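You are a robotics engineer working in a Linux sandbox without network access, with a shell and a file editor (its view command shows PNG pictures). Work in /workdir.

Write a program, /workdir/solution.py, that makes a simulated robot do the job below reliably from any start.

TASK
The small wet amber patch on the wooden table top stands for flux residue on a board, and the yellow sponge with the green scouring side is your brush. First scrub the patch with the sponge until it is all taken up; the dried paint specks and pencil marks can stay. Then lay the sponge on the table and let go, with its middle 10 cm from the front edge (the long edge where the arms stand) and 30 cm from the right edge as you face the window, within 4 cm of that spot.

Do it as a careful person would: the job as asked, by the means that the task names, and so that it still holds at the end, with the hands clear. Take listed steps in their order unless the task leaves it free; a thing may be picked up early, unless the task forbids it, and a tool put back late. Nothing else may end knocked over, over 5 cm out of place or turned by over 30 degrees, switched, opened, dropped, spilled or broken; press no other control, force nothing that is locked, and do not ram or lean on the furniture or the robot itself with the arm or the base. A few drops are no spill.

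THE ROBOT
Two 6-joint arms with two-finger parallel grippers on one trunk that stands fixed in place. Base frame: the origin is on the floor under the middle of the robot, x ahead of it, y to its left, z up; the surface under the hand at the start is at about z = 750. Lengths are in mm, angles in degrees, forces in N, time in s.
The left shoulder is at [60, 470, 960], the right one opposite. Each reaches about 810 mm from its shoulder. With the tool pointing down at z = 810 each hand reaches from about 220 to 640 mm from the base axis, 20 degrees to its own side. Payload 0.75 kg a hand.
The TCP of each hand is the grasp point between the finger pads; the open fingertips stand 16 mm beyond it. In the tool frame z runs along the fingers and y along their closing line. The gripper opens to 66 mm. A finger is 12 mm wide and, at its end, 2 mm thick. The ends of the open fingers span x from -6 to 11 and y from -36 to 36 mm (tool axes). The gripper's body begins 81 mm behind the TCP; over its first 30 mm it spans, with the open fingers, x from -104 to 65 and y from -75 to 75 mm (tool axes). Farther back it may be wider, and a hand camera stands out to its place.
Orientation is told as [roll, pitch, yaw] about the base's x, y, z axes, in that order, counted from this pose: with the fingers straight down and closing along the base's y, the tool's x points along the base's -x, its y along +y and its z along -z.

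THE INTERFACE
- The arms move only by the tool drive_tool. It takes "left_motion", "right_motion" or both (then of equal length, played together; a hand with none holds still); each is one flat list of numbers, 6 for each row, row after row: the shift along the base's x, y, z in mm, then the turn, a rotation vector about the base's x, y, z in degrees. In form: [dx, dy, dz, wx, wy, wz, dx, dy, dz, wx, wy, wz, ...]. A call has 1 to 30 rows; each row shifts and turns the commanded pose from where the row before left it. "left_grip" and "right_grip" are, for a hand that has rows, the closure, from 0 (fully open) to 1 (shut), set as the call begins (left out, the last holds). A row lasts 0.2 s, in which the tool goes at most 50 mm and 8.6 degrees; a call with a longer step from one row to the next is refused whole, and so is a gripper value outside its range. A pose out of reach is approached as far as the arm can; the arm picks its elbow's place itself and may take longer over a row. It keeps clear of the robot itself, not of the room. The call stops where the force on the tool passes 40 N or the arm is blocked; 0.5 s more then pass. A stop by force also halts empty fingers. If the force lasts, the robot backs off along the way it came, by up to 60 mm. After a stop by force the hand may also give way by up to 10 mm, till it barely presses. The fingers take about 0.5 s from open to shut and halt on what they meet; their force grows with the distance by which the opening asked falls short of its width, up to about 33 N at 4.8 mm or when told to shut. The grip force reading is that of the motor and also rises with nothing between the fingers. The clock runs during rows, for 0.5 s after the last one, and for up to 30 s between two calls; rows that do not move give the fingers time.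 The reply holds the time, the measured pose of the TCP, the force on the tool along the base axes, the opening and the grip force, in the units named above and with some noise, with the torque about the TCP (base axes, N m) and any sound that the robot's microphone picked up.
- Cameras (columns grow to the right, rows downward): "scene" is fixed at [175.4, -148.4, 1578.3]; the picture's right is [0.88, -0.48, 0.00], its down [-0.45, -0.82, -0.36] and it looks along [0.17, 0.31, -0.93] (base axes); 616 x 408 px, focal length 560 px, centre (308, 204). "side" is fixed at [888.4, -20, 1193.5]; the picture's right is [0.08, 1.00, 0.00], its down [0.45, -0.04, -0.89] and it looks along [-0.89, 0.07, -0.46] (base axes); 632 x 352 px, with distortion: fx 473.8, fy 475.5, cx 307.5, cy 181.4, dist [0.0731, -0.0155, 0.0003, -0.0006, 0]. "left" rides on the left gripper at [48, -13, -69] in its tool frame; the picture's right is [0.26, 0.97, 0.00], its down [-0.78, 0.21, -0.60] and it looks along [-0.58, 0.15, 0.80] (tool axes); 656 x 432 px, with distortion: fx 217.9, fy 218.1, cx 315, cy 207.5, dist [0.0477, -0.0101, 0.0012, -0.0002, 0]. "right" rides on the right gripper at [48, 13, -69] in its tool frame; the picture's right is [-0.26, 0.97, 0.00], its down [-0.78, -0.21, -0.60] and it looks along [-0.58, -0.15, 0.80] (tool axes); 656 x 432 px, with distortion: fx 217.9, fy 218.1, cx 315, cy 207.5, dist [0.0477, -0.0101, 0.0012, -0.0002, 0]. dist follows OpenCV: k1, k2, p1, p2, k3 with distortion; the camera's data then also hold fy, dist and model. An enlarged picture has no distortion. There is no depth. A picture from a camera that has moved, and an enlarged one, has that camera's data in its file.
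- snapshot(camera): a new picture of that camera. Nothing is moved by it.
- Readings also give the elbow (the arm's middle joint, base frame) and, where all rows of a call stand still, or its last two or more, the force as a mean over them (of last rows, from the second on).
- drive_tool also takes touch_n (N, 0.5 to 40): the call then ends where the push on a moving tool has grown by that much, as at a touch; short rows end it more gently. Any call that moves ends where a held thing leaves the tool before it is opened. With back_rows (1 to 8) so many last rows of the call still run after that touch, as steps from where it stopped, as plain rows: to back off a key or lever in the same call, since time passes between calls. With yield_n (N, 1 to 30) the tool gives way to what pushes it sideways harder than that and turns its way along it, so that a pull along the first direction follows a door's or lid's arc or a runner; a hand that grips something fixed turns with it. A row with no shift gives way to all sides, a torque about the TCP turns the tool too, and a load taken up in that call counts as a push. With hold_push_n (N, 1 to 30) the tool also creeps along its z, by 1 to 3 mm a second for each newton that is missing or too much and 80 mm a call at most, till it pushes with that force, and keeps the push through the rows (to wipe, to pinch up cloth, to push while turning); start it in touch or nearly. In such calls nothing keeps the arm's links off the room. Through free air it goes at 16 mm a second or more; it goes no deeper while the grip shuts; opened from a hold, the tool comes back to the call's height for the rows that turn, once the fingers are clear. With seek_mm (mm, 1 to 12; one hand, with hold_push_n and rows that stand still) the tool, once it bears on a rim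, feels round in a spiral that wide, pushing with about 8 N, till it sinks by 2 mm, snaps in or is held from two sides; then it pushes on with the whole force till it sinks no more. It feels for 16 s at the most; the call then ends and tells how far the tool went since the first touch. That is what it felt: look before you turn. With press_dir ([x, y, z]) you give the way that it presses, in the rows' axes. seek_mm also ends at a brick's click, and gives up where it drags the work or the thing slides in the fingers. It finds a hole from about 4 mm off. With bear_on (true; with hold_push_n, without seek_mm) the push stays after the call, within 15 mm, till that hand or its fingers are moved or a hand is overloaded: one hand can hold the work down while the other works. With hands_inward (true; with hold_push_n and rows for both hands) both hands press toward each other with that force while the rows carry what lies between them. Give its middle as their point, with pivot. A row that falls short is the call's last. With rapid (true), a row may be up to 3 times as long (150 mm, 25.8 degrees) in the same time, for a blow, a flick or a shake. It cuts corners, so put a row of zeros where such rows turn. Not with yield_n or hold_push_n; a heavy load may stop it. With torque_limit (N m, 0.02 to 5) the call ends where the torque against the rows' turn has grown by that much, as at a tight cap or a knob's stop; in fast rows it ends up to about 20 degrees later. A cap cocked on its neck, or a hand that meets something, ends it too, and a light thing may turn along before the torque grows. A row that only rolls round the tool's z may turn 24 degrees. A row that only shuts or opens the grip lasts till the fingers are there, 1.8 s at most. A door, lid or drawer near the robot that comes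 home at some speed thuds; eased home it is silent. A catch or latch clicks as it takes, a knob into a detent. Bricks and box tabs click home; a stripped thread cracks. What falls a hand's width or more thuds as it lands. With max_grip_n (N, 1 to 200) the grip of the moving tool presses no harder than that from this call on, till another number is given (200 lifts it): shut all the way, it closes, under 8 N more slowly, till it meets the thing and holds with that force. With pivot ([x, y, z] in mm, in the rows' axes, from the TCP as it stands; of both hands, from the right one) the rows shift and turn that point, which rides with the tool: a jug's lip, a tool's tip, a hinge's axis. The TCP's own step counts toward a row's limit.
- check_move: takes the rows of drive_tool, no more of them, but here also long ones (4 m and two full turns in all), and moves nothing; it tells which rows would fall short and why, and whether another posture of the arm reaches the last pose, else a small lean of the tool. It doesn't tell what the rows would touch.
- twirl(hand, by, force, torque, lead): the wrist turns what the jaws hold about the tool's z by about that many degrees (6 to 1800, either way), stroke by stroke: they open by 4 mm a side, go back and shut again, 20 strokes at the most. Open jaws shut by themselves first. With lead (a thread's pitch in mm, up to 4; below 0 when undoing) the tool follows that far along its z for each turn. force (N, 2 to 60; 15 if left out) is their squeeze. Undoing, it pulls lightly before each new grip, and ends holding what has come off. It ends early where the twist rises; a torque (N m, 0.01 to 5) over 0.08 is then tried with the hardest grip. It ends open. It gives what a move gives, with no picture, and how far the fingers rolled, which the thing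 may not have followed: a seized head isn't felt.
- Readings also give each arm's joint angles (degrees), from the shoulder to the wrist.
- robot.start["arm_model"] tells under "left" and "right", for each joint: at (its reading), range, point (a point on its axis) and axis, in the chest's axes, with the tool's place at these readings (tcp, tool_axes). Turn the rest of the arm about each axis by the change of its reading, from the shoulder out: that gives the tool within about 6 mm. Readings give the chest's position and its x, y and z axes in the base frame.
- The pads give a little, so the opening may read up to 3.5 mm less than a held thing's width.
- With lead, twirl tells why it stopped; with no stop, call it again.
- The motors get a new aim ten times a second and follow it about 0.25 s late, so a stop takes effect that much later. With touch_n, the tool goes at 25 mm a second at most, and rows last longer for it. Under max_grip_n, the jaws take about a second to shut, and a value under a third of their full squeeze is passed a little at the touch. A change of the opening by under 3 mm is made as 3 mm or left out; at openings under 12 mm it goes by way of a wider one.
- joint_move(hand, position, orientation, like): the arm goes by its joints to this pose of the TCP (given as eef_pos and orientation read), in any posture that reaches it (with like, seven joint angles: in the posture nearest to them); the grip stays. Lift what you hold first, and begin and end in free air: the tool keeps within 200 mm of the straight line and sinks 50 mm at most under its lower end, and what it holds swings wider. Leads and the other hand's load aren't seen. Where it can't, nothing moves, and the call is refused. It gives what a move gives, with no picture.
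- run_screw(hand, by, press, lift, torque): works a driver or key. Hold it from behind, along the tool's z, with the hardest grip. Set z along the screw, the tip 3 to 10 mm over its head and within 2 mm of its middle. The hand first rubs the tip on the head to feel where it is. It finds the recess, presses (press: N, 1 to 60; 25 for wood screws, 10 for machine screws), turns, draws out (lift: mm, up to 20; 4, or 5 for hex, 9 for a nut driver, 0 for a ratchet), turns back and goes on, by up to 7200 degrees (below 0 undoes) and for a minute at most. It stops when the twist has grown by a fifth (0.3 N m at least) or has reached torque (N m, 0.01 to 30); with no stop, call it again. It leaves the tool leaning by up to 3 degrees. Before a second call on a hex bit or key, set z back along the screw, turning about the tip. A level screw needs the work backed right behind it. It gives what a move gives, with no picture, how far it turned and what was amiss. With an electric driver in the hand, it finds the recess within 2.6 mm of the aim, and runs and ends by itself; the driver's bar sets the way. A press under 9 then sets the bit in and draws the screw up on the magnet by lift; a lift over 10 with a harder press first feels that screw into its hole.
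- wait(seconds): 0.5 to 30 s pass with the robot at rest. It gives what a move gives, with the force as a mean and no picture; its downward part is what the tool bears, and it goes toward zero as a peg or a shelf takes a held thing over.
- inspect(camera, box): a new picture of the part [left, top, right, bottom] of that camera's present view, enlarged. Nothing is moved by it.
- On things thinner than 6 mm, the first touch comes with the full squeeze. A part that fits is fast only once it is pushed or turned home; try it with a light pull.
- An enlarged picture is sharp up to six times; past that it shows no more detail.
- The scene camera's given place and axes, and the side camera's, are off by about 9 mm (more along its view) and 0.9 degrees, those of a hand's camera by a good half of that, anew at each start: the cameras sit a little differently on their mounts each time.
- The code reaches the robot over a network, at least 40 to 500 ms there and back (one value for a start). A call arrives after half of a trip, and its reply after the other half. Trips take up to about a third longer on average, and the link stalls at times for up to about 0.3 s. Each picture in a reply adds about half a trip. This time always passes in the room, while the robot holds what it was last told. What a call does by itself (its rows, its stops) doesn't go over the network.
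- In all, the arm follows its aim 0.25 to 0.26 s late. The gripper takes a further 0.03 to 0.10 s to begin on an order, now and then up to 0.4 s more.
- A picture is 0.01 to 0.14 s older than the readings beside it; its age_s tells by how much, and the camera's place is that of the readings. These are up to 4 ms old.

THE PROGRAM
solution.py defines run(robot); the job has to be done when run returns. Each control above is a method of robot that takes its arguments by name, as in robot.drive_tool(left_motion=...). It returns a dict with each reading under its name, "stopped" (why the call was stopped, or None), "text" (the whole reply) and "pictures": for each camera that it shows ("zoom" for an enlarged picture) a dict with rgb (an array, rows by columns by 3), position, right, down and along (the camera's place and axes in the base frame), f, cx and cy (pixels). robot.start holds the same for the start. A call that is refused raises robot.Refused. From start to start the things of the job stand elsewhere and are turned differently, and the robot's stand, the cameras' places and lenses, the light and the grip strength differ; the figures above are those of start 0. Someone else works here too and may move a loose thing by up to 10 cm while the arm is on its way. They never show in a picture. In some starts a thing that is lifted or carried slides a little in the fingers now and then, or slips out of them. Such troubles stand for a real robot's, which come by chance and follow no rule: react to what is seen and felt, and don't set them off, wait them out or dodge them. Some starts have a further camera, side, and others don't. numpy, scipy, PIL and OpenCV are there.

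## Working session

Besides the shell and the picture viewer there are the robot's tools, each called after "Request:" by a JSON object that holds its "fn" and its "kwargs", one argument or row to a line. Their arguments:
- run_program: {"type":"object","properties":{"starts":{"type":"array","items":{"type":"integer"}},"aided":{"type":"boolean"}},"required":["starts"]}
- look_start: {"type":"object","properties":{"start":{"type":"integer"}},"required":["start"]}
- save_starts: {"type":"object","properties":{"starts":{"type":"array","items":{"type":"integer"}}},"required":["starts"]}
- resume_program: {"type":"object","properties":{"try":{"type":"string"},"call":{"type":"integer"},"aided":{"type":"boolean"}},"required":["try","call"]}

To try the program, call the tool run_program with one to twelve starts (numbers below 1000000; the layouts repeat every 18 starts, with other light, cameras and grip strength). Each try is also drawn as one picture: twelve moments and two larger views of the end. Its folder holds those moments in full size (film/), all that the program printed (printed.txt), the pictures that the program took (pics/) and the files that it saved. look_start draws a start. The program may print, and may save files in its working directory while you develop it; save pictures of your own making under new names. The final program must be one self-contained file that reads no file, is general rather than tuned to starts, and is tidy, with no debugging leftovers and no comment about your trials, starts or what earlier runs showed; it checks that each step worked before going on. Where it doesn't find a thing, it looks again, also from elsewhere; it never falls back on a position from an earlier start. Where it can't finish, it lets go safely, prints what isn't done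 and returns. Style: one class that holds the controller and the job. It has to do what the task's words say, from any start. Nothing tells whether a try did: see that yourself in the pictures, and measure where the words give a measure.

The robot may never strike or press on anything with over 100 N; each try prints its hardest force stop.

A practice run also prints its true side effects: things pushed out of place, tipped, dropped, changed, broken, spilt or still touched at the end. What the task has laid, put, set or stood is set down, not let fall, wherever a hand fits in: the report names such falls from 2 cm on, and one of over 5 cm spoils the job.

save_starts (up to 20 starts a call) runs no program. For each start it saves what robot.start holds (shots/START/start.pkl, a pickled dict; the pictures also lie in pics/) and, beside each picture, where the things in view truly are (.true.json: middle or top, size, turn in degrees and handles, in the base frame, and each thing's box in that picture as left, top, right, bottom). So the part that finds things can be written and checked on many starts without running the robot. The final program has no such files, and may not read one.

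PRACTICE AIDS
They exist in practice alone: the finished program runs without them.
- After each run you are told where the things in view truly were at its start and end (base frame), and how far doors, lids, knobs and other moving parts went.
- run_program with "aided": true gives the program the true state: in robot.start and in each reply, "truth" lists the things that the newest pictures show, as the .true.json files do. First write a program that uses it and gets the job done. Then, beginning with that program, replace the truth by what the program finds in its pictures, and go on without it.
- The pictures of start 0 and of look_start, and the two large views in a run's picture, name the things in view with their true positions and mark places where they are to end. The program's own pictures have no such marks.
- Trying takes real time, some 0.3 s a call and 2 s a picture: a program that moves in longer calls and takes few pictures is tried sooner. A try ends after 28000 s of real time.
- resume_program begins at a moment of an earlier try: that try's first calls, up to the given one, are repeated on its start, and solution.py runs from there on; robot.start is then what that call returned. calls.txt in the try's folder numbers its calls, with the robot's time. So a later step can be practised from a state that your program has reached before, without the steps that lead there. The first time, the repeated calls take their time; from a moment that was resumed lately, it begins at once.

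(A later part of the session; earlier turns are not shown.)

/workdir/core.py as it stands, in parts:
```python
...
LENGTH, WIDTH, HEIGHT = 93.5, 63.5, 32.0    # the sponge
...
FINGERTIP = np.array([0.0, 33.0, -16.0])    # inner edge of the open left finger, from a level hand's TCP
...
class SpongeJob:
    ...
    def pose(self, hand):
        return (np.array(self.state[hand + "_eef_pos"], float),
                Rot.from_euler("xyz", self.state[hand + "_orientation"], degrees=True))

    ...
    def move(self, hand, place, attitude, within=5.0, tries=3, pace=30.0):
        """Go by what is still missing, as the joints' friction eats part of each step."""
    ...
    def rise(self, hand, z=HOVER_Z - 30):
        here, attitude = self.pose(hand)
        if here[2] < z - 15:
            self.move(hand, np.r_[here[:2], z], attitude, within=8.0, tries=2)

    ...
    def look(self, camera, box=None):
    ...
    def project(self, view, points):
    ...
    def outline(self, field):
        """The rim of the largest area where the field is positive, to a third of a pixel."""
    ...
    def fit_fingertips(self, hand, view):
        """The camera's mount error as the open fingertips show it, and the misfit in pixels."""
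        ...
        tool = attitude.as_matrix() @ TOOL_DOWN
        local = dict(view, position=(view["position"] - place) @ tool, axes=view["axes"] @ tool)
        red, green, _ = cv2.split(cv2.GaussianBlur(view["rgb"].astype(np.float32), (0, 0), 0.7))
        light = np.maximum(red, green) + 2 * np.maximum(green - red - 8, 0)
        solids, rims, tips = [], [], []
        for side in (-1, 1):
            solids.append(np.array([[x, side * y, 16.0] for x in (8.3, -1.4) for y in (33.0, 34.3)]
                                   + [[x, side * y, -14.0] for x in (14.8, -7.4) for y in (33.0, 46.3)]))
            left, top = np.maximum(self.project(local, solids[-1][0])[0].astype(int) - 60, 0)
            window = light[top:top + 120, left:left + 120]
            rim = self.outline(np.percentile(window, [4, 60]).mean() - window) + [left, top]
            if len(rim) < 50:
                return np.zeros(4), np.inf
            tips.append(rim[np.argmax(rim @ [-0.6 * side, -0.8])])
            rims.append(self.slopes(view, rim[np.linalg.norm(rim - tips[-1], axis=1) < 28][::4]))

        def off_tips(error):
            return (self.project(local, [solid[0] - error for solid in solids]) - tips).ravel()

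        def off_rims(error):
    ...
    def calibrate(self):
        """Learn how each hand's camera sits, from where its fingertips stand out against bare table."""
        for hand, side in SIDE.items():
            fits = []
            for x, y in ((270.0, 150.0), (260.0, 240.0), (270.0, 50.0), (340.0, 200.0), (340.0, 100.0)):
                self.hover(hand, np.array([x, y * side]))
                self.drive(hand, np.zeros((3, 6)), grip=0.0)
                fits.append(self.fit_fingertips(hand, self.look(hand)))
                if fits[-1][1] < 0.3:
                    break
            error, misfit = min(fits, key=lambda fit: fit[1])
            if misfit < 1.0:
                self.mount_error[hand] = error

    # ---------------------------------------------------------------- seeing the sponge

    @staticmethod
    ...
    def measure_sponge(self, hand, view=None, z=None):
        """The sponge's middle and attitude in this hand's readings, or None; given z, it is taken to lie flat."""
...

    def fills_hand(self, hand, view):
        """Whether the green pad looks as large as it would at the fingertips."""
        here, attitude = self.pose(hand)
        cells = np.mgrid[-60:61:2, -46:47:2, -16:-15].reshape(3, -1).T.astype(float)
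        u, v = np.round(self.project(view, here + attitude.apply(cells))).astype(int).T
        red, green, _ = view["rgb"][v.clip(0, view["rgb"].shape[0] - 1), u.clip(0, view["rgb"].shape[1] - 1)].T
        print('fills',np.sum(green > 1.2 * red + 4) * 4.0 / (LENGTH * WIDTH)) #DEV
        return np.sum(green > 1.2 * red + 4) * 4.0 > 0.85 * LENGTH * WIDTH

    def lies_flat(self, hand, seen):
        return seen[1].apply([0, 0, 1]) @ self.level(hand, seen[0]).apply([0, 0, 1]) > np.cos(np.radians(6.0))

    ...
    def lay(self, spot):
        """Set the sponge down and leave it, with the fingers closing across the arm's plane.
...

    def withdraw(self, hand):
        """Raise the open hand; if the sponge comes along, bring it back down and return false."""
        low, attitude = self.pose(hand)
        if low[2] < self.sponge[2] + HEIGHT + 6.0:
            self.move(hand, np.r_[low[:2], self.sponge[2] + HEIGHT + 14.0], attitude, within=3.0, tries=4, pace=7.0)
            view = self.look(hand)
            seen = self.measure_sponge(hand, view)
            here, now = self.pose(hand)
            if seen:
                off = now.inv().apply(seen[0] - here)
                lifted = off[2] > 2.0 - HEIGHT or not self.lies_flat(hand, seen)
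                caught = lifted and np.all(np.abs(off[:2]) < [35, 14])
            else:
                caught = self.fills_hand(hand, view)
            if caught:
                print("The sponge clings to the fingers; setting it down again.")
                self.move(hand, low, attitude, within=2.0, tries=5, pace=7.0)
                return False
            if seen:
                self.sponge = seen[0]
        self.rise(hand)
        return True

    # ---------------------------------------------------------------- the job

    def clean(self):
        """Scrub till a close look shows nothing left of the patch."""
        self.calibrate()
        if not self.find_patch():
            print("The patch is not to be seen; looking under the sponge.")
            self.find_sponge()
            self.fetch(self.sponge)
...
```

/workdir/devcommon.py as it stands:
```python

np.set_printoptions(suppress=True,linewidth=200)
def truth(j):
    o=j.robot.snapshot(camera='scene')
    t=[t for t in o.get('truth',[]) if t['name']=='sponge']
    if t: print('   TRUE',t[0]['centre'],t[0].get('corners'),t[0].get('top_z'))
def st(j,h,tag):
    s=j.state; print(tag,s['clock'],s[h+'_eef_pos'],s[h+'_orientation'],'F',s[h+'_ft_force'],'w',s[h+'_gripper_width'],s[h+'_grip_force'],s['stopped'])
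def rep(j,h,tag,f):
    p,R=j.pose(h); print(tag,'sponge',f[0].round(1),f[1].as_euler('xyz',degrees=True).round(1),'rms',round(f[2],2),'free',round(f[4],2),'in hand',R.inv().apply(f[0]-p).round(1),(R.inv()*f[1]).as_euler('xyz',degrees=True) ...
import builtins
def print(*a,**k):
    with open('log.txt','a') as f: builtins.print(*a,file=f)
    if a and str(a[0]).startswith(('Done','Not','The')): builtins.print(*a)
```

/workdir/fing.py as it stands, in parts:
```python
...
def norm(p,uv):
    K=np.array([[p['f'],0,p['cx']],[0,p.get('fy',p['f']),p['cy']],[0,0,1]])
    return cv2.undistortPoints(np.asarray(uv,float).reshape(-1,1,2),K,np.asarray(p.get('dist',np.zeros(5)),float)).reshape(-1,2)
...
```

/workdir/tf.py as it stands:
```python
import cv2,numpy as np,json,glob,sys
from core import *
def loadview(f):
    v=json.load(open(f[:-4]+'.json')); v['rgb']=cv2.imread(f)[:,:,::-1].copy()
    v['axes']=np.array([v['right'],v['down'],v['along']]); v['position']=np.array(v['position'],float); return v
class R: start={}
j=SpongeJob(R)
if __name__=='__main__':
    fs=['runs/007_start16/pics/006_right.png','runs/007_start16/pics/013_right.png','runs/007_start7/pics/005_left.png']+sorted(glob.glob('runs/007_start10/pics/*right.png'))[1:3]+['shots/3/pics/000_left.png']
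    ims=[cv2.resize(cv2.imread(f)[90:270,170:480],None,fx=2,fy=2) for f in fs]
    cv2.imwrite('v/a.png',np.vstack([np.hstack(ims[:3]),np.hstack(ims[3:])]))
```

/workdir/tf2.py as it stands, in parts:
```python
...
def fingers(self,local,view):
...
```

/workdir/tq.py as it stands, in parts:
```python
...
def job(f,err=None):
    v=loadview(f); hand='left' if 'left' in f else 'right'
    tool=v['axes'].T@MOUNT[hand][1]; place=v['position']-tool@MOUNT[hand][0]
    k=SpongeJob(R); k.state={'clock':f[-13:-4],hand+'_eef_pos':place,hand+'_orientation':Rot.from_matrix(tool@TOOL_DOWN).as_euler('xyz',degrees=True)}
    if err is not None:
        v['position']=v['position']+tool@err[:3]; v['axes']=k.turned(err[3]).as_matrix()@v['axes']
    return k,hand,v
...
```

```bash
cd /workdir && cat tr.py; echo ------; cat tq.py; echo ------; cat tm.py; echo ------; cat build.sh; echo -----; cat verify.py; ls runs/031_start90012; ls runs/031_start90012/pics | head -50; ls shots
```

```text
from tq import *
def show(fs):
    ims=[]
    for f in fs:
        k,h,v=job(f); rims=[]; o=k.off_silhouette
        def spy(view,solid,sl): rims.append(sl); return o(view,solid,sl)
        k.off_silhouette=spy; k.fit_fingertips(h,v)
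        im=cv2.resize(v['rgb'][:,:,::-1],None,fx=2.5,fy=2.5,interpolation=cv2.INTER_CUBIC)
        for sl in rims[:2]:
            for p in k.project(v,v['position']+np.c_[sl,np.ones(len(sl))]@v['axes']*100): cv2.circle(im,tuple((p*2.5+.75).round().astype(int).tolist()),1,(0,0,255),-1)
        ims.append(im[220:640,480:1220])
    if len(ims)%2: ims.append(ims[0]*0)
    cv2.imwrite('v/a.png',np.vstack([np.hstack(ims[i:i+2]) for i in range(0,len(ims),2)]))
if __name__=='__main__': show(sys.argv[1:])
------
from tm import *
import core
exec(open('devcommon.py').read().split('import builtins')[0])
def job(f,err=None):
    v=loadview(f); hand='left' if 'left' in f else 'right'
    tool=v['axes'].T@MOUNT[hand][1]; place=v['position']-tool@MOUNT[hand][0]
    k=SpongeJob(R); k.state={'clock':f[-13:-4],hand+'_eef_pos':place,hand+'_orientation':Rot.from_matrix(tool@TOOL_DOWN).as_euler('xyz',degrees=True)}
    if err is not None:
        v['position']=v['position']+tool@err[:3]; v['axes']=k.turned(err[3]).as_matrix()@v['axes']
    return k,hand,v
def calib(d,hand):
    out=[]
    for f in sorted(glob.glob(d+'/pics/*_%s.png'%hand))[1:6]:
        k,h,v=job(f); out.append(k.fit_fingertips(h,v))
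    return min(out,key=lambda x:x[1])[0]
if __name__=='__main__':
    d='runs/031_start90012'; err=calib(d,'right'); ims=[]
    for n in ('051','059','063','067','102','106'):
        k,h,v=job(d+'/pics/%s_right.png'%n,err); print(k.pose(h)[0].round()); k.measure_sponge(h,v); k.fills_hand(h,v)
        s=k.sight_sponge(v); im=cv2.resize(np.clip(v['rgb'][:,:,::-1]*1.6,0,255).astype(np.uint8),None,fx=2,fy=2,interpolation=cv2.INTER_CUBIC)
        if s:
            px=k.project(v,v['position']+np.c_[s[2],np.ones(len(s[2]))]@v['axes']*100)
            for p in px: cv2.circle(im,tuple((p*2+.5).round().astype(int).tolist()),1,(0,0,255),-1)
        ims.append(im[0:590,390:920])
    cv2.imwrite('v/a.png',np.vstack([np.hstack(ims[:3]),np.hstack(ims[3:])]))
------
from tf import *
import core,io,contextlib,re,collections
from multiprocessing import Pool
def fit(f):
    v=loadview(f); hand='left' if 'left' in f else 'right'
    # tool pose from the camera's given mount
    s=1 if hand=='left' else -1
    A=np.array([[0.26*s,0.97,0],[-0.78,0.21*s,-0.6],[-0.58,0.15*s,0.8]]); A=MOUNT[hand][1]
    tool=v['axes'].T@A; place=v['position']-tool@MOUNT[hand][0]
    k=SpongeJob(R); k.state={hand+'_eef_pos':place,hand+'_orientation':Rot.from_matrix(tool@TOOL_DOWN).as_euler('xyz',degrees=True)}
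    b=io.StringIO()
    with contextlib.redirect_stdout(b): k.find_fingertips(hand,v)
    m=re.search(r'\[(.*)\] (\S+)',b.getvalue())
    return (f,hand,np.array(m[1].split(),float),float(m[2])) if m else None
import pickle
s0=pickle.load(open('shots/0/start.pkl','rb')); MOUNT={}
for h in ('left','right'):
    v=s0['pictures'][h]; tool=Rot.from_euler('xyz',s0[h+'_orientation'],degrees=True).as_matrix()@TOOL_DOWN
    MOUNT[h]=((np.array(v['position'])-s0[h+'_eef_pos'])@tool,np.array([v['right'],v['down'],v['along']])@tool)
if __name__=='__main__':
    fs=sorted(glob.glob('shots/*/pics/000_left.png')+glob.glob('shots/*/pics/000_right.png'))
    with Pool(4) as p: r=[x for x in p.map(fit,fs) if x]
    print(len(fs),sorted(round(x[3],2) for x in r)[50:])
    fs=[f for d in sorted(glob.glob('runs/02[138]_start*')) for f in sorted(glob.glob(d+'/pics/*_left.png')+glob.glob(d+'/pics/*_right.png'))]
    with Pool(4) as p: r=[x for x in p.map(fit,fs) if x]
    g=collections.defaultdict(list)
    for x in r: g[x[0].split('/')[1],x[1]].append(x)
    bins=collections.defaultdict(list)
    for k,xs in g.items():
        best=np.median([x[2] for x in sorted(xs,key=lambda x:x[3])[:5]],axis=0)
        for x in xs: bins[np.searchsorted([.3,.6,.9,1.2,1.5,1.8,2.5,4],x[3])].append(np.linalg.norm(x[2]-best))
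    for b in sorted(bins): print([.3,.6,.9,1.2,1.5,1.8,2.5,4,99][b],len(bins[b]),np.percentile(bins[b],[50,90,100]).round(1))
------
#!/bin/bash
# dev build: keeps the debug prints; "final" strips them
cd /workdir
if [ "$1" = final ]; then grep -v '#DEV$' core.py > solution.py; else cat core.py devcommon.py $1 > solution.py; fi
python3 -c "import solution"
-----
"""Measure each try's end from its scene pictures, corrected by the true start position; sheet of patch before/after."""
import sys,glob,re,json,cv2,numpy as np,io,contextlib
from tf import loadview,j
START={0:(383,-31),1:(365,-96),2:(349,-73),3:(426,-70),4:(409,-106),5:(353,-151),6:(265,-157),7:(230,21),8:(284,-4),9:(371,-16),10:(410,-230),11:(330,-100),12:(385,-200),13:(399,-119),14:(404,-118),15:(318,-38),16:(336,-112),17:(351,-185)}
OFF={}
for ks,o in (((0,1),(0,0)),((2,3,4,9),(0,-50)),((5,8),(-50,0)),((6,12),(-50,-100)),((7,16),(-100,0)),((10,13),(0,-100)),((11,14,15,17),(-50,-50))):
    for k in ks: OFF[k]=np.array(o)
tiles=[]
for d in sys.argv[1:]:
    n=int(re.search(r'start(\d+)',d)[1]); L=n%18; goal=OFF[L]+(340,-20)
    fs=sorted(glob.glob(d+'/pics/*_scene.png')); a,b=loadview(fs[1]),loadview(fs[-1])
    sa,sb=j.sight_sponge(a),j.sight_sponge(b)
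    end=None if sa is None or sb is None else sb[0][:2]-sa[0][:2]+START[L]
    first=''
    try:
        m=[np.array([float(x) for x in g.split()])[:2] for g in re.findall(r' sponge \[([^\]]*)\]',open(d+'/log.txt').read())[:3]]
        first='first looks off by '+str([int(np.linalg.norm(x-START[L])) for x in m])
    except FileNotFoundError: pass
    print(n,'layout',L,'goal',goal,'end',None if end is None else end.round(),'miss',None if end is None else round(float(np.linalg.norm(end-goal))),first)
    z=sorted(glob.glob(d+'/pics/*_zoom.png'))
    if sa is None: continue
    c=OFF[L]+(417,146)+sa[0][:2]-START[L]; row=[]
    for v in (a,loadview(z[-1]) if z else b):
        r,g,bl,_=j.plan(v,c-55,c+55,0.7,0.3); row.append(np.dstack([bl,g,r])[::-1,::-1].clip(0,255).astype(np.uint8))
    if sb is not None:
        r,g,bl,_=j.plan(b,sb[0][:2]-79,sb[0][:2]+79,1.0,0.3); row.append(np.dstack([bl,g,r])[::-1,::-1].clip(0,255).astype(np.uint8))
    else: row.append(row[0]*0)
    t=np.ascontiguousarray(np.hstack(row)); cv2.putText(t,str(n),(3,14),0,.5,(0,0,255),1); tiles.append(t)
while len(tiles)%3: tiles.append(tiles[0]*0)
cv2.imwrite('v/a.png',np.vstack([np.hstack(tiles[i:i+3]) for i in range(0,len(tiles),3)]))
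calls.txt
film
film.png
pics
printed.txt
solution.py
000_left.json
000_left.png
000_right.json
000_right.png
000_scene.json
000_scene.png
000_side.json
000_side.png
005_left.json
005_left.png
010_right.json
010_right.png
014_right.json
014_right.png
017_right.json
017_right.png
021_right.json
021_right.png
025_right.json
025_right.png
028_scene.json
028_scene.png
030_left.json
030_left.png
033_left.json
033_left.png
037_scene.json
037_scene.png
039_right.json
039_right.png
045_right.json
045_right.png
047_right.json
047_right.png
051_right.json
051_right.png
059_right.json
059_right.png
063_right.json
063_right.png
067_right.json
067_right.png
069_right.json
069_right.png
084_right.json
084_right.png
090_right.json
090_right.png
092_right.json
092_right.png
0
1
10
108
109
11
110
111
112
113
114
115
116
117
118
119
12
120
121
122
123
124
125
126
127
128
129
13
130
131
132
133
134
135
136
137
138
139
14
140
141
142
143
15
16
17
2
3
4
5
6
7
8
9
```

```bash
cd /workdir && python3 tr.py runs/031_start90012/pics/010_right.png runs/031_start90012/pics/014_right.png runs/031_start90012/pics/017_right.png runs/031_start90012/pics/005_left.png
```

```text
  fingertips right [ -5.6 -12.1   3.2   0.4] 3.48
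  fingertips right [  8.7   1.2 -22.2   6.3] 7.49
  fingertips right [ -5.8 -11.9   3.3   0.6] 3.81
  fingertips left [-3.8  5.   2.5  0.4] 0.11
```

View /workdir/v/a.png

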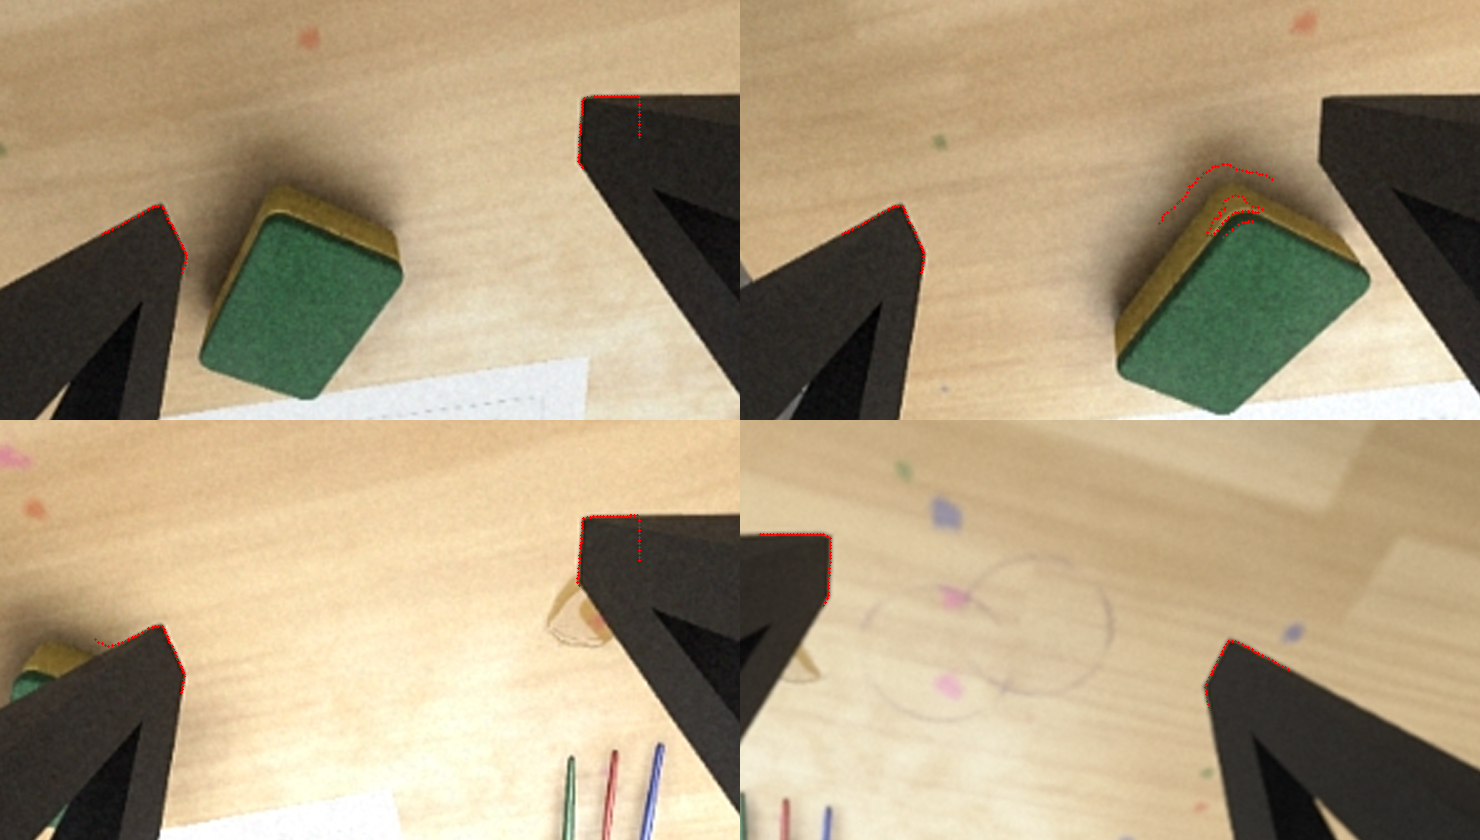

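```bash
cd /workdir && python3 - <<'E'
s=open('core.py').read()
old='''            left, top = np.maximum(self.project(local, solids[-1][0])[0].astype(int) - 60, 0)
            window = light[top:top + 120, left:left + 120]
            rim = self.outline(np.percentile(window, [4, 60]).mean() - window) + [left, top]
'''
new='''            centre = self.project(local, solids[-1][0])[0].astype(int) + [25 * side, 20]    # toward the finger's root
            left, top = np.maximum(centre - 100, 0)
            window = light[top:top + 200, left:left + 200]
            rim = self.outline(np.percentile(window, [4, 60]).mean() - window) + [left, top]
'''
assert old in s
open('core.py','w').write(s.replace(old,new))
E
cat > tc.py <<'E'
from tq import *
import importlib,core_v10
rng=np.random.default_rng(0)
def one(a):
    f,extra,old=a
    k,h,v=job(f,np.r_[extra,0])
    with contextlib.redirect_stdout(io.StringIO()):
        e,m=(core_v10.SpongeJob.fit_fingertips(k,h,v) if old else k.fit_fingertips(h,v))
    return e+np.r_[extra,0],m
def calpics(d,h):
    fs=sorted(glob.glob(d+'/pics/*.png'))
    sc=[int(f.split('/')[-1][:3]) for f in fs if 'scene' in f][1]
    return [f for f in fs if f.endswith(h+'.png') and 0<int(f.split('/')[-1][:3])<sc]
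if __name__=='__main__':
    ds=sorted(glob.glob('runs/03[01]_start*')+glob.glob('runs/028_start*'))
    with Pool(4) as p:
      for d in ds:
        for h in ('left','right'):
            fs=calpics(d,h)
            old=p.map(one,[(f,np.zeros(3),True) for f in fs]); new=p.map(one,[(f,np.zeros(3),False) for f in fs])
            best=min(new,key=lambda x:x[1])
            ex=[best[0][:3]-rng.uniform(-18,18,3) for _ in range(12)]
            f=fs[int(np.argmin([x[1] for x in new]))]
            r=p.map(one,[(f,e,False) for e in ex])
            ok=sum(m<0.3 and np.linalg.norm(e-best[0])<0.7 for e,m in r)
            print(d[5:],h,'old',[round(x[1],2) for x in old],'new',[round(x[1],2) for x in new],best[0].round(1),(best[0]-min(old,key=lambda x:x[1])[0]).round(1),'inj ok',ok,'/12')
E
time python3 tc.py
```

```text
Traceback (most recent call last):
  File "/workdir/tc.py", line 21, in <module>
    best=min(new,key=lambda x:x[1])
ValueError: min() iterable argument is empty

real	0m0.600s
user	0m0.639s
sys	0m0.114s
```

```bash
cd /workdir && sed -i "s#+glob.glob('runs/028_start\*')##" tc.py && time python3 tc.py
```

```text
030_start7002 left old [np.float64(0.14)] new [np.float64(0.16)] [ 3.4  3.5 -3.5 -0.3] [-0.   0.   0.2 -0. ] inj ok 12 /12
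030_start7002 right old [np.float64(0.18)] new [np.float64(0.18)] [ 4.8  5.1 -9.3 -0.1] [-0.  -0.   0.2 -0. ] inj ok 12 /12
030_start7003 left old [np.float64(0.13)] new [np.float64(0.12)] [-7.5 -1.1  3.   0.8] [-0.  -0.   0.1  0.1] inj ok 9 /12
030_start7003 right old [inf, np.float64(0.19)] new [inf, np.float64(0.18)] [ 4.2  0.3 -0.6 -0.2] [-0.1  0.   0.3 -0.1] inj ok 12 /12
030_start7004 left old [np.float64(0.15)] new [np.float64(0.14)] [-5.3 -2.8  9.5  0. ] [ 0.   0.   0.1 -0. ] inj ok 12 /12
030_start7004 right old [np.float64(4.29), np.float64(0.14)] new [np.float64(4.16), np.float64(0.18)] [ 1.  -6.6 -1.4 -0.3] [-0.   0.   0.5 -0.2] inj ok 12 /12
030_start7005 left old [np.float64(0.15)] new [np.float64(0.16)] [ 0.8 -5.9 -9.7  0.1] [-0.   0.   0.2  0. ] inj ok 12 /12
030_start7005 right old [np.float64(0.14)] new [np.float64(0.12)] [-6.5 -2.4  8.6 -0.2] [-0.  -0.   0.1 -0. ] inj ok 12 /12
030_start7006 left old [np.float64(0.16)] new [np.float64(0.15)] [-2.   0.7  5.6 -0.4] [-0.   0.   0.2  0. ] inj ok 11 /12
030_start7006 right old [np.float64(5.36), np.float64(3.95), np.float64(0.15)] new [np.float64(6.51), np.float64(0.49), np.float64(0.14)] [4.2 3.1 5.6 0.6] [-0.  -0.1  0.2  0. ] inj ok 12 /12
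030_start7007 left old [np.float64(0.15)] new [np.float64(0.15)] [-0.5 -2.9  1.9  0. ] [-0.   0.   0.3 -0. ] inj ok 12 /12
030_start7007 right old [np.float64(0.12)] new [np.float64(0.12)] [-5.5  0.5  4.6 -0.4] [-0.   0.   0.2 -0. ] inj ok 12 /12
030_start7008 left old [np.float64(0.15)] new [np.float64(0.13)] [ 1.5 -5.7 -0.4  0.3] [-0.  -0.   0.1  0. ] inj ok 12 /12
030_start7008 right old [np.float64(0.13)] new [np.float64(0.14)] [ 7.1  0.2  1.  -0.4] [-0.   0.   0.2 -0.1] inj ok 12 /12
030_start7009 left old [np.float64(0.13)] new [np.float64(0.14)] [ 3.9 -0.4 -5.8  0.1] [-0.   0.   0.1  0. ] inj ok 12 /12
030_start7009 right old [np.float64(0.13)] new [np.float64(0.13)] [ 0.5  1.1  3.3 -0.2] [-0.  -0.   0.2 -0. ] inj ok 10 /12
030_start7010 left old [np.float64(0.13)] new [np.float64(0.15)] [ 5.9 -2.1  1.  -0.2] [-0.  -0.   0.1  0. ] inj ok 12 /12
030_start7010 right old [np.float64(0.34), np.float64(0.34)] new [np.float64(0.16), np.float64(0.15)] [-4.1 -8.3  8.7  0.1] [-0.  -0.   0.1 -0. ] inj ok 10 /12
031_start90009 left old [np.float64(0.14)] new [np.float64(0.14)] [-2.3 -2.2  1.8 -0. ] [-0.   0.   0.1 -0. ] inj ok 11 /12
031_start90009 right old [np.float64(0.15)] new [np.float64(0.15)] [-3.9 -4.6  5.2 -0.1] [-0.   0.   0.1 -0. ] inj ok 12 /12
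031_start90010 left old [np.float64(0.14)] new [np.float64(0.15)] [3.  0.4 3.  0.8] [-0.  -0.   0.1  0. ] inj ok 12 /12
031_start90010 right old [inf, np.float64(0.13)] new [inf, np.float64(0.13)] [-1.7 -4.9  7.3 -0.2] [ 0.   0.   0.1 -0. ] inj ok 11 /12
031_start90011 left old [np.float64(0.15)] new [np.float64(0.14)] [ 6.7  5.3 12.7  0.3] [-0.  -0.   0.1  0. ] inj ok 12 /12
031_start90011 right old [inf, inf, np.float64(0.26)] new [inf, inf, np.float64(0.28)] [-11.7  -1.4  14.5  -0.2] [ 0.  -0.   0.1  0.1] inj ok 3 /12
031_start90012 left old [np.float64(0.11)] new [np.float64(0.13)] [-3.9  5.   2.7  0.4] [-0.   0.   0.3  0. ] inj ok 12 /12
031_start90012 right old [np.float64(3.48), inf, np.float64(3.81), np.float64(3.65), np.float64(3.49)] new [np.float64(0.16), np.float64(0.15), np.float64(0.69), np.float64(0.14), np.float64(0.17)] [ -5.8 -12.    3.6   0.1] [-0.2  0.   0.3 -0.2] inj ok 12 /12
031_start90013 left old [np.float64(0.15)] new [np.float64(0.13)] [ 9.9  2.6 -2.5  0.1] [-0.  -0.   0.2  0.1] inj ok 11 /12
031_start90013 right old [np.float64(0.16)] new [np.float64(0.14)] [-1.7 -0.1  2.2  0.4] [ 0.  -0.   0.2 -0. ] inj ok 12 /12
031_start90014 left old [np.float64(0.14)] new [np.float64(0.17)] [ 1.8 -0.9 -3.8 -0.3] [-0.   0.   0.3 -0. ] inj ok 12 /12
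031_start90014 right old [np.float64(0.14)] new [np.float64(0.14)] [ 1.  -2.6 -2.4 -0.1] [-0.  -0.   0.2 -0. ] inj ok 12 /12
031_start90015 left old [np.float64(0.14)] new [np.float64(0.13)] [-4.2 -1.8  2.5 -0.6] [ 0.   0.   0.2 -0. ] inj ok 12 /12
031_start90015 right old [inf, np.float64(0.13)] new [inf, np.float64(0.17)] [ 3.8 -2.7 -5.1  0.5] [-0.1  0.   0.5 -0.1] inj ok 12 /12
031_start90016 left old [np.float64(0.13)] new [np.float64(0.13)] [-5.3 -2.4  2.7 -0.2] [0.  0.  0.2 0. ] inj ok 12 /12
031_start90016 right old [np.float64(0.28)] new [np.float64(0.31)] [  6.8   0.6 -10.3  -0.6] [-0.   0.   0.1 -0.2] inj ok 0 /12
031_start90017 left old [np.float64(0.13)] new [np.float64(0.14)] [-1.6  3.4  4.   0.5] [-0.   0.   0.1  0. ] inj ok 12 /12
031_start90017 right old [np.float64(0.15)] new [np.float64(0.16)] [ 4.7 -1.4 -2.2  0. ] [-0.  -0.   0.2 -0. ] inj ok 12 /12
real	0m9.200s
user	0m13.735s
sys	0m1.922s
```

```bash
cd /workdir && python3 - <<'E'
s=open('core.py').read()
i=s.index('    def withdraw(self, hand):'); k=s.index('    # ---------------------------------------------------------------- the job')
s=s[:i]+'''    def clings(self, hand, clearance):
        """Whether the sponge has come up with the open fingers, whose tips are that far over where it lay."""
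        view = self.look(hand)
        seen = self.measure_sponge(hand, view)
        if seen is None:
            return self.pad_size(hand, view, clearance) > 1.15 + clearance / 400
        here, now = self.pose(hand)
        off = now.inv().apply(seen[0] - here)
        lifted = off[2] + clearance > -HEIGHT / 2 or not self.lies_flat(hand, seen)
        if lifted and np.all(np.abs(off[:2]) < [40.0, 28.0]):
            return True
        self.sponge = seen[0]
        return False

    def withdraw(self, hand):
        """Raise the open hand; if the sponge comes along, bring it back down and return false."""
        low, attitude = self.pose(hand)
        top = self.sponge[2] + HEIGHT / 2
        for clearance in (14.0, 40.0) if low[2] + FINGERTIP[2] < top + 6.0 else ():
            self.move(hand, np.r_[low[:2], top + clearance - FINGERTIP[2]], attitude, within=3.0, tries=4, pace=7.0)
            if self.clings(hand, clearance):
                print("The sponge clings to the fingers; setting it down again.")
                print('  at clearance',clearance) #DEV
                self.move(hand, low, attitude, within=2.0, tries=5, pace=7.0)
                return False
        self.rise(hand)
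        return True

'''+s[k:]
i=s.index('    def fills_hand(self, hand, view):'); k=s.index('    def lies_flat(')
s=s[:i]+'''    def pad_size(self, hand, view, clearance):
        """How large the green pad looks, against one that lies that far under the fingertips."""
        here, attitude = self.pose(hand)
        cells = np.mgrid[-80:81:2, -66:67:2, 0:1].reshape(3, -1).T + [0.0, 0.0, FINGERTIP[2] - clearance]
        u, v = np.round(self.project(view, here + attitude.apply(cells))).astype(int).T
        red, green, _ = view["rgb"][v.clip(0, view["rgb"].shape[0] - 1), u.clip(0, view["rgb"].shape[1] - 1)].T
        print('  pad size',round(np.sum(green > 1.2 * red + 4) * 4.0 / (LENGTH * WIDTH),2),'at',clearance) #DEV
        return np.sum(green > 1.2 * red + 4) * 4.0 / (LENGTH * WIDTH)

'''+s[k:]
old='''            if misfit < 1.0:
                self.mount_error[hand] = error
'''
new='''            if misfit < 1.0:
                self.mount_error[hand] = error
            else:
                print("The %s fingertips could not be made out; using that camera's given place." % hand)
'''
assert old in s; s=s.replace(old,new)
open('core.py','w').write(s)
E
cat > ts.py <<'E'
from tq import *
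from tc import calpics
def one(d):
    out=[]
    for h in ('left','right'):
        with contextlib.redirect_stdout(io.StringIO()):
            fits=[job(f)[0].fit_fingertips(h,job(f)[2]) for f in calpics(d,h)]
            err=min(fits,key=lambda x:x[1])[0]
            for f in sorted(glob.glob(d+'/pics/*_%s.png'%h)):
                k,_,v=job(f,err); p,Rr=k.pose(h)
                if not 795<p[2]<860: continue
                seen=k.measure_sponge(h,v)
                off=None if seen is None else Rr.inv().apply(seen[0]-p)
                if off is not None and (np.abs(off[:2])>[40,28]).any(): continue
                out.append((f[5:],p[2].round(),None if off is None else off.round(),None if off is None else (Rr.inv()*seen[1]).as_euler('xyz',degrees=True)[:2].round(),round(k.pad_size(h,v,14),2),round(k.pad_size(h,v,40),2)))
    return out
if __name__=='__main__':
    with Pool(4) as p: r=sum(p.map(one,sorted(glob.glob('runs/03[01]_start*'))),[])
    pickle.dump(r,open('ts.pkl','wb'))
    print('none:'); [print(x[0],x[1],x[4],x[5]) for x in r if x[2] is None and x[4]>.3]
    print('by in-hand z')
    b=collections.defaultdict(list)
    for x in r:
        if x[2] is not None: b[int(x[2][2]//5*5)].append(x)
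    for z in sorted(b): print(z,len(b[z]),'size14',np.percentile([x[4] for x in b[z]],[0,50,100]),'size40',np.percentile([x[5] for x in b[z]],[0,50,100]))
E
time python3 ts.py
```

```text
none:
by in-hand z
-105 2 size14 [0.4 0.4 0.4] size40 [0.62 0.62 0.62]
-100 2 size14 [0.4  0.41 0.42] size40 [0.65 0.66 0.67]
-95 6 size14 [0.4   0.425 0.46 ] size40 [0.65 0.7  0.73]
-90 3 size14 [0.43 0.47 0.48] size40 [0.73 0.75 0.76]
-65 1 size14 [0.7 0.7 0.7] size40 [1.11 1.11 1.11]
-60 46 size14 [0.68 0.76 0.85] size40 [1.09  1.215 1.41 ]
-55 3 size14 [0.8  0.8  0.81] size40 [1.26 1.28 1.31]
-50 38 size14 [0.9  0.94 1.01] size40 [1.03  1.505 1.71 ]
-45 8 size14 [0.97  0.985 1.17 ] size40 [1.39  1.595 1.93 ]
-40 9 size14 [0.76 1.07 1.15] size40 [1.15 1.64 1.78]
-35 2 size14 [0.94  1.015 1.09 ] size40 [1.23  1.435 1.64 ]
-30 1 size14 [1.35 1.35 1.35] size40 [1.84 1.84 1.84]
-20 1 size14 [1.48 1.48 1.48] size40 [2.04 2.04 2.04]
-15 1 size14 [1.76 1.76 1.76] size40 [2.19 2.19 2.19]
real	0m6.896s
user	0m11.783s
sys	0m1.314s
```

```bash
cd /workdir && python3 - <<'E'
s=open('core.py').read()
i=s.index('    def clings(self, hand, clearance):'); k=s.index('    # ---------------------------------------------------------------- the job')
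s=s[:i]+'''    def clings(self, hand, top):
        """Whether the sponge, whose top lay at that height, has come up with the open fingers."""
        view = self.look(hand)
        seen = self.measure_sponge(hand, view)
        here, now = self.pose(hand)
        if seen is None:
            return self.pad_size(hand, view, here[2] - top) > 1.15
        off = now.inv().apply(seen[0] - here)
        if (seen[0][2] > top or not self.lies_flat(hand, seen)) and np.all(np.abs(off[:2]) < [40.0, 28.0]):
            return True
        self.sponge = seen[0]
        return False

    def withdraw(self, hand):
        """Raise the open hand; if the sponge comes along, bring it back down and return false."""
        low, attitude = self.pose(hand)
        top = self.sponge[2] + HEIGHT / 2
        for clearance in (14.0, 40.0) if low[2] + FINGERTIP[2] < top + 6.0 else ():
            self.move(hand, np.r_[low[:2], top + clearance - FINGERTIP[2]], attitude, within=3.0, tries=4, pace=7.0)
            if self.clings(hand, top):
                print("The sponge clings to the fingers; setting it down again.")
                print('  at clearance',clearance) #DEV
                self.move(hand, low, attitude, within=2.0, tries=5, pace=7.0)
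                return False
        self.rise(hand)
        return True

'''+s[k:]
i=s.index('    def pad_size('); k=s.index('    def lies_flat(')
s=s[:i]+'''    def pad_size(self, hand, view, depth):
        """How large the green pad looks, against one that lies that far under the TCP."""
        here, attitude = self.pose(hand)
        cells = np.mgrid[-80:81:2, -66:67:2, 0:1].reshape(3, -1).T - [0.0, 0.0, depth]
        u, v = np.round(self.project(view, here + attitude.apply(cells))).astype(int).T
        red, green, _ = view["rgb"][v.clip(0, view["rgb"].shape[0] - 1), u.clip(0, view["rgb"].shape[1] - 1)].T
        print('  pad size',round(np.sum(green > 1.2 * red + 4) * 4.0 / (LENGTH * WIDTH),2),'at',depth) #DEV
        return np.sum(green > 1.2 * red + 4) * 4.0 / (LENGTH * WIDTH)

'''+s[k:]
open('core.py','w').write(s)
E
./build.sh && echo built
```

```text
built
```

Request:
{"fn": "run_program", "kwargs": {
  "starts": [90012,90009,90016]
}}

```text
start 90012: the program ran to its end; ended at 369 s after 181 calls; force stops 0; side effects: none; picture: runs/032_start90012/film.png
truly, at the start (base frame, mm): sponge middle [385.0, -200.0, 766.0]; painting table top [600.0, 300.0, 750.0], turned -90.0 degrees; shape worksheet middle [575.0, -200.0, 750.0], its own corners [[465.0, -55.0, 750.0], [475.0, -352.0, 750.0], [685.0, -345.0, 750.0], [675.0, -48.0, 750.0]], 100% lying open; fine brush middle [551.0, 65.0, 759.0], turned 0.0 degrees; round brush middle [551.0, 87.0, 760.0], turned 0.0 degrees; thick brush middle [551.0, 43.0, 761.0], turned 0.0 degrees; brush rest middle [595.0, 65.0, 758.0], turned -90.0 degrees; jar cap middle [572.0, 306.0, 783.0], turned 148.0 degrees; letter worksheet middle [587.0, 309.0, 750.0], its own corners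 [[482.0, 457.0, 750.0], [482.0, 160.0, 750.0], [692.0, 160.0, 750.0], [692.0, 457.0, 750.0]], 100% lying open; mixing dish middle [775.0, -140.0, 765.0], turned -90.0 degrees; paint jar middle [537.0, 384.0, 768.0], turned -90.0 degrees
truly, at the end (base frame, mm): sponge middle [292.0, -119.0, 766.0]; painting table top [600.0, 300.0, 750.0], turned -90.0 degrees; jar cap middle [519.0, 324.0, 783.0], turned -55.0 degrees; paint jar middle [519.0, 324.0, 768.0], turned -55.0 degrees; paint jar middle [537.0, 384.0, 768.0], turned -90.0 degrees; jar cap middle [572.0, 306.0, 783.0], turned 148.0 degrees; paint jar middle [570.0, 385.0, 768.0], turned -90.0 degrees; paint jar middle [572.0, 306.0, 768.0], turned 148.0 degrees; letter worksheet middle [587.0, 309.0, 750.0], its own corners [[482.0, 457.0, 750.0], [482.0, 160.0, 750.0], [692.0, 160.0, 750.0], [692.0, 457.0, 750.0]], 100% lying open; shape worksheet middle [575.0, -200.0, 750.0], its own corners [[465.0, -55.0, 750.0], [475.0, -352.0, 750.0], [685.0, -345.0, 750.0], [675.0, -48.0, 750.0]], 100% lying open
The sponge lies 98 mm from the front edge and 305 mm from the right edge.
Done: the patch is gone and the sponge is on its spot.

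start 90009: the program ran to its end; ended at 298 s after 179 calls; force stops 0; side effects: none; picture: runs/032_start90009/film.png
truly, at the start (base frame, mm): sponge middle [371.0, -16.0, 766.0]; painting table top [650.0, 350.0, 750.0], turned -90.0 degrees; shape worksheet middle [625.0, -150.0, 750.0], its own corners [[515.0, -5.0, 750.0], [525.0, -302.0, 750.0], [735.0, -295.0, 750.0], [725.0, 2.0, 750.0]], 100% lying open; round brush middle [602.0, 137.0, 760.0], turned 0.0 degrees; fine brush middle [602.0, 115.0, 759.0], turned 0.0 degrees; thick brush middle [601.0, 93.0, 761.0], turned 0.0 degrees; jar cap middle [569.0, 374.0, 783.0], turned -55.0 degrees; paint jar middle [569.0, 374.0, 768.0], turned -55.0 degrees; brush rest middle [645.0, 115.0, 758.0], turned -90.0 degrees; jar cap middle [622.0, 356.0, 783.0], turned 147.0 degrees
truly, at the end (base frame, mm): 
The sponge lies 102 mm from the front edge and 300 mm from the right edge.
Done: the patch is gone and the sponge is on its spot.

start 90016: the program ran to its end; ended at 287 s after 178 calls; force stops 0; side effects: none; picture: runs/032_start90016/film.png
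truly, at the start (base frame, mm): sponge middle [336.0, -112.0, 766.0]; painting table top [550.0, 400.0, 750.0], turned -90.0 degrees; round brush middle [502.0, 187.0, 760.0], turned 0.0 degrees; fine brush middle [502.0, 165.0, 759.0], turned 0.0 degrees; thick brush middle [502.0, 143.0, 761.0], turned 0.0 degrees; brush rest middle [545.0, 165.0, 758.0], turned -90.0 degrees; jar cap middle [469.0, 424.0, 783.0], turned -55.0 degrees; jar cap middle [522.0, 406.0, 783.0], turned 147.0 degrees; paint jar middle [469.0, 424.0, 768.0], turned -55.0 degrees; paint jar middle [522.0, 406.0, 768.0], turned 147.0 degrees; shape worksheet middle [525.0, -100.0, 750.0], its own corners [[415.0, 45.0, 750.0], [425.0, -252.0, 750.0], [635.0, -245.0, 750.0], [625.0, 52.0, 750.0]], 100% lying open; letter worksheet middle [537.0, 409.0, 750.0], its own corners [[432.0, 557.0, 750.0], [432.0, 260.0, 750.0], [642.0, 260.0, 750.0], [642.0, 557.0, 750.0]], 100% lying open; paint jar middle [487.0, 484.0, 768.0], turned -90.0 degrees; paint jar middle [521.0, 485.0, 768.0], turned -90.0 degrees; rinsing glass middle [700.0, 185.0, 796.0], turned -90.0 degrees; paint jar middle [554.0, 486.0, 768.0], turned -90.0 degrees
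truly, at the end (base frame, mm): 
The sponge lies 96 mm from the front edge and 304 mm from the right edge.
Done: the patch is gone and the sponge is on its spot.
```

```bash
cd /workdir && for d in runs/032_start*; do echo == $d; grep -n -E "fingertips|clings|clearance|pad size|slipped|PICK|SURVEY|LAY|left;|STOP|stands" $d/log.txt; done; python3 verify.py runs/032_start*
```

```text
== runs/032_start90009
1:  fingertips left [-2.3 -2.8  1.6  0. ] 0.13
2:  fingertips right [-3.9 -4.4  5.2 -0.1] 0.15
6:PICK right [383.  -9. 766.]
16:LAY right [310.  10.] 0 0
22:PICK left [310.  10. 767.]
46:LAY left [310. -10.] 0 0
58:SURVEY [315.7  -4.3 766.9] [ 77.3 367.8]
59:PICK right [316.  -4. 767.]
69:LAY right [338. -72.] 0 0
81:SURVEY [340.3 -69.8 766.2] [102.4 299.9]
== runs/032_start90012
1:  fingertips left [-4.7  4.5  2.7  0.4] 0.13
2:  fingertips right [ -5.4 -11.4   3.6   0.1] 0.16
6:PICK right [ 376. -207.  766.]
16:LAY right [310.  10.] 0 0
22:PICK left [307.  11. 767.]
47:LAY left [310. -10.] 0 0
59:SURVEY [307.6  -5.7 766.3] [116.8 414.7]
60:PICK right [308.  -6. 766.]
70:LAY right [ 291. -120.] 0 0
82:SURVEY [ 287.3 -115.2  766.1] [ 97.8 305. ]
== runs/032_start90016
1:  fingertips left [-5.7 -2.5  2.5 -0.2] 0.13
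2:  fingertips right [  7.    0.5 -10.8  -0.6] 0.35
3:  fingertips right [ 7.1  0.6 -9.5 -0.3] 0.18
7:PICK right [ 323. -100.  766.]
17:LAY right [310.  10.] 0 0
23:PICK left [311.  13. 765.]
46:LAY left [310. -10.] 0 0
58:SURVEY [309.9 -10.4 764.7] [166.3 308.9]
59:PICK right [310. -10. 765.]
69:LAY right [244. -19.] 0 0
81:SURVEY [244.3 -17.8 764.2] [ 95.9 304.5]
90009 layout 9 goal [340 -70] end [340. -71.] miss 1 first looks off by [0, 1, 1]
90012 layout 12 goal [ 290 -120] end [ 292. -121.] miss 2 first looks off by [7, 2, 1]
90016 layout 16 goal [240 -20] end [245. -19.] miss 6 first looks off by [0, 0, 1]
```

View /workdir/v/a.png

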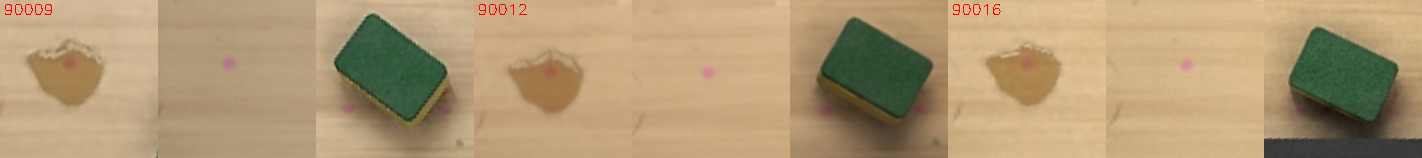

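```bash
cd /workdir && cp core.py core_v11.py && ./build.sh final && awk 'length>120' solution.py; grep -n -i -E "DEV|dbg|trace|open\(|pickle" solution.py; python3 -m pyflakes solution.py 2>&1 | head; wc -l solution.py
```

```text
python3.13: No module named pyflakes
846 solution.py
```

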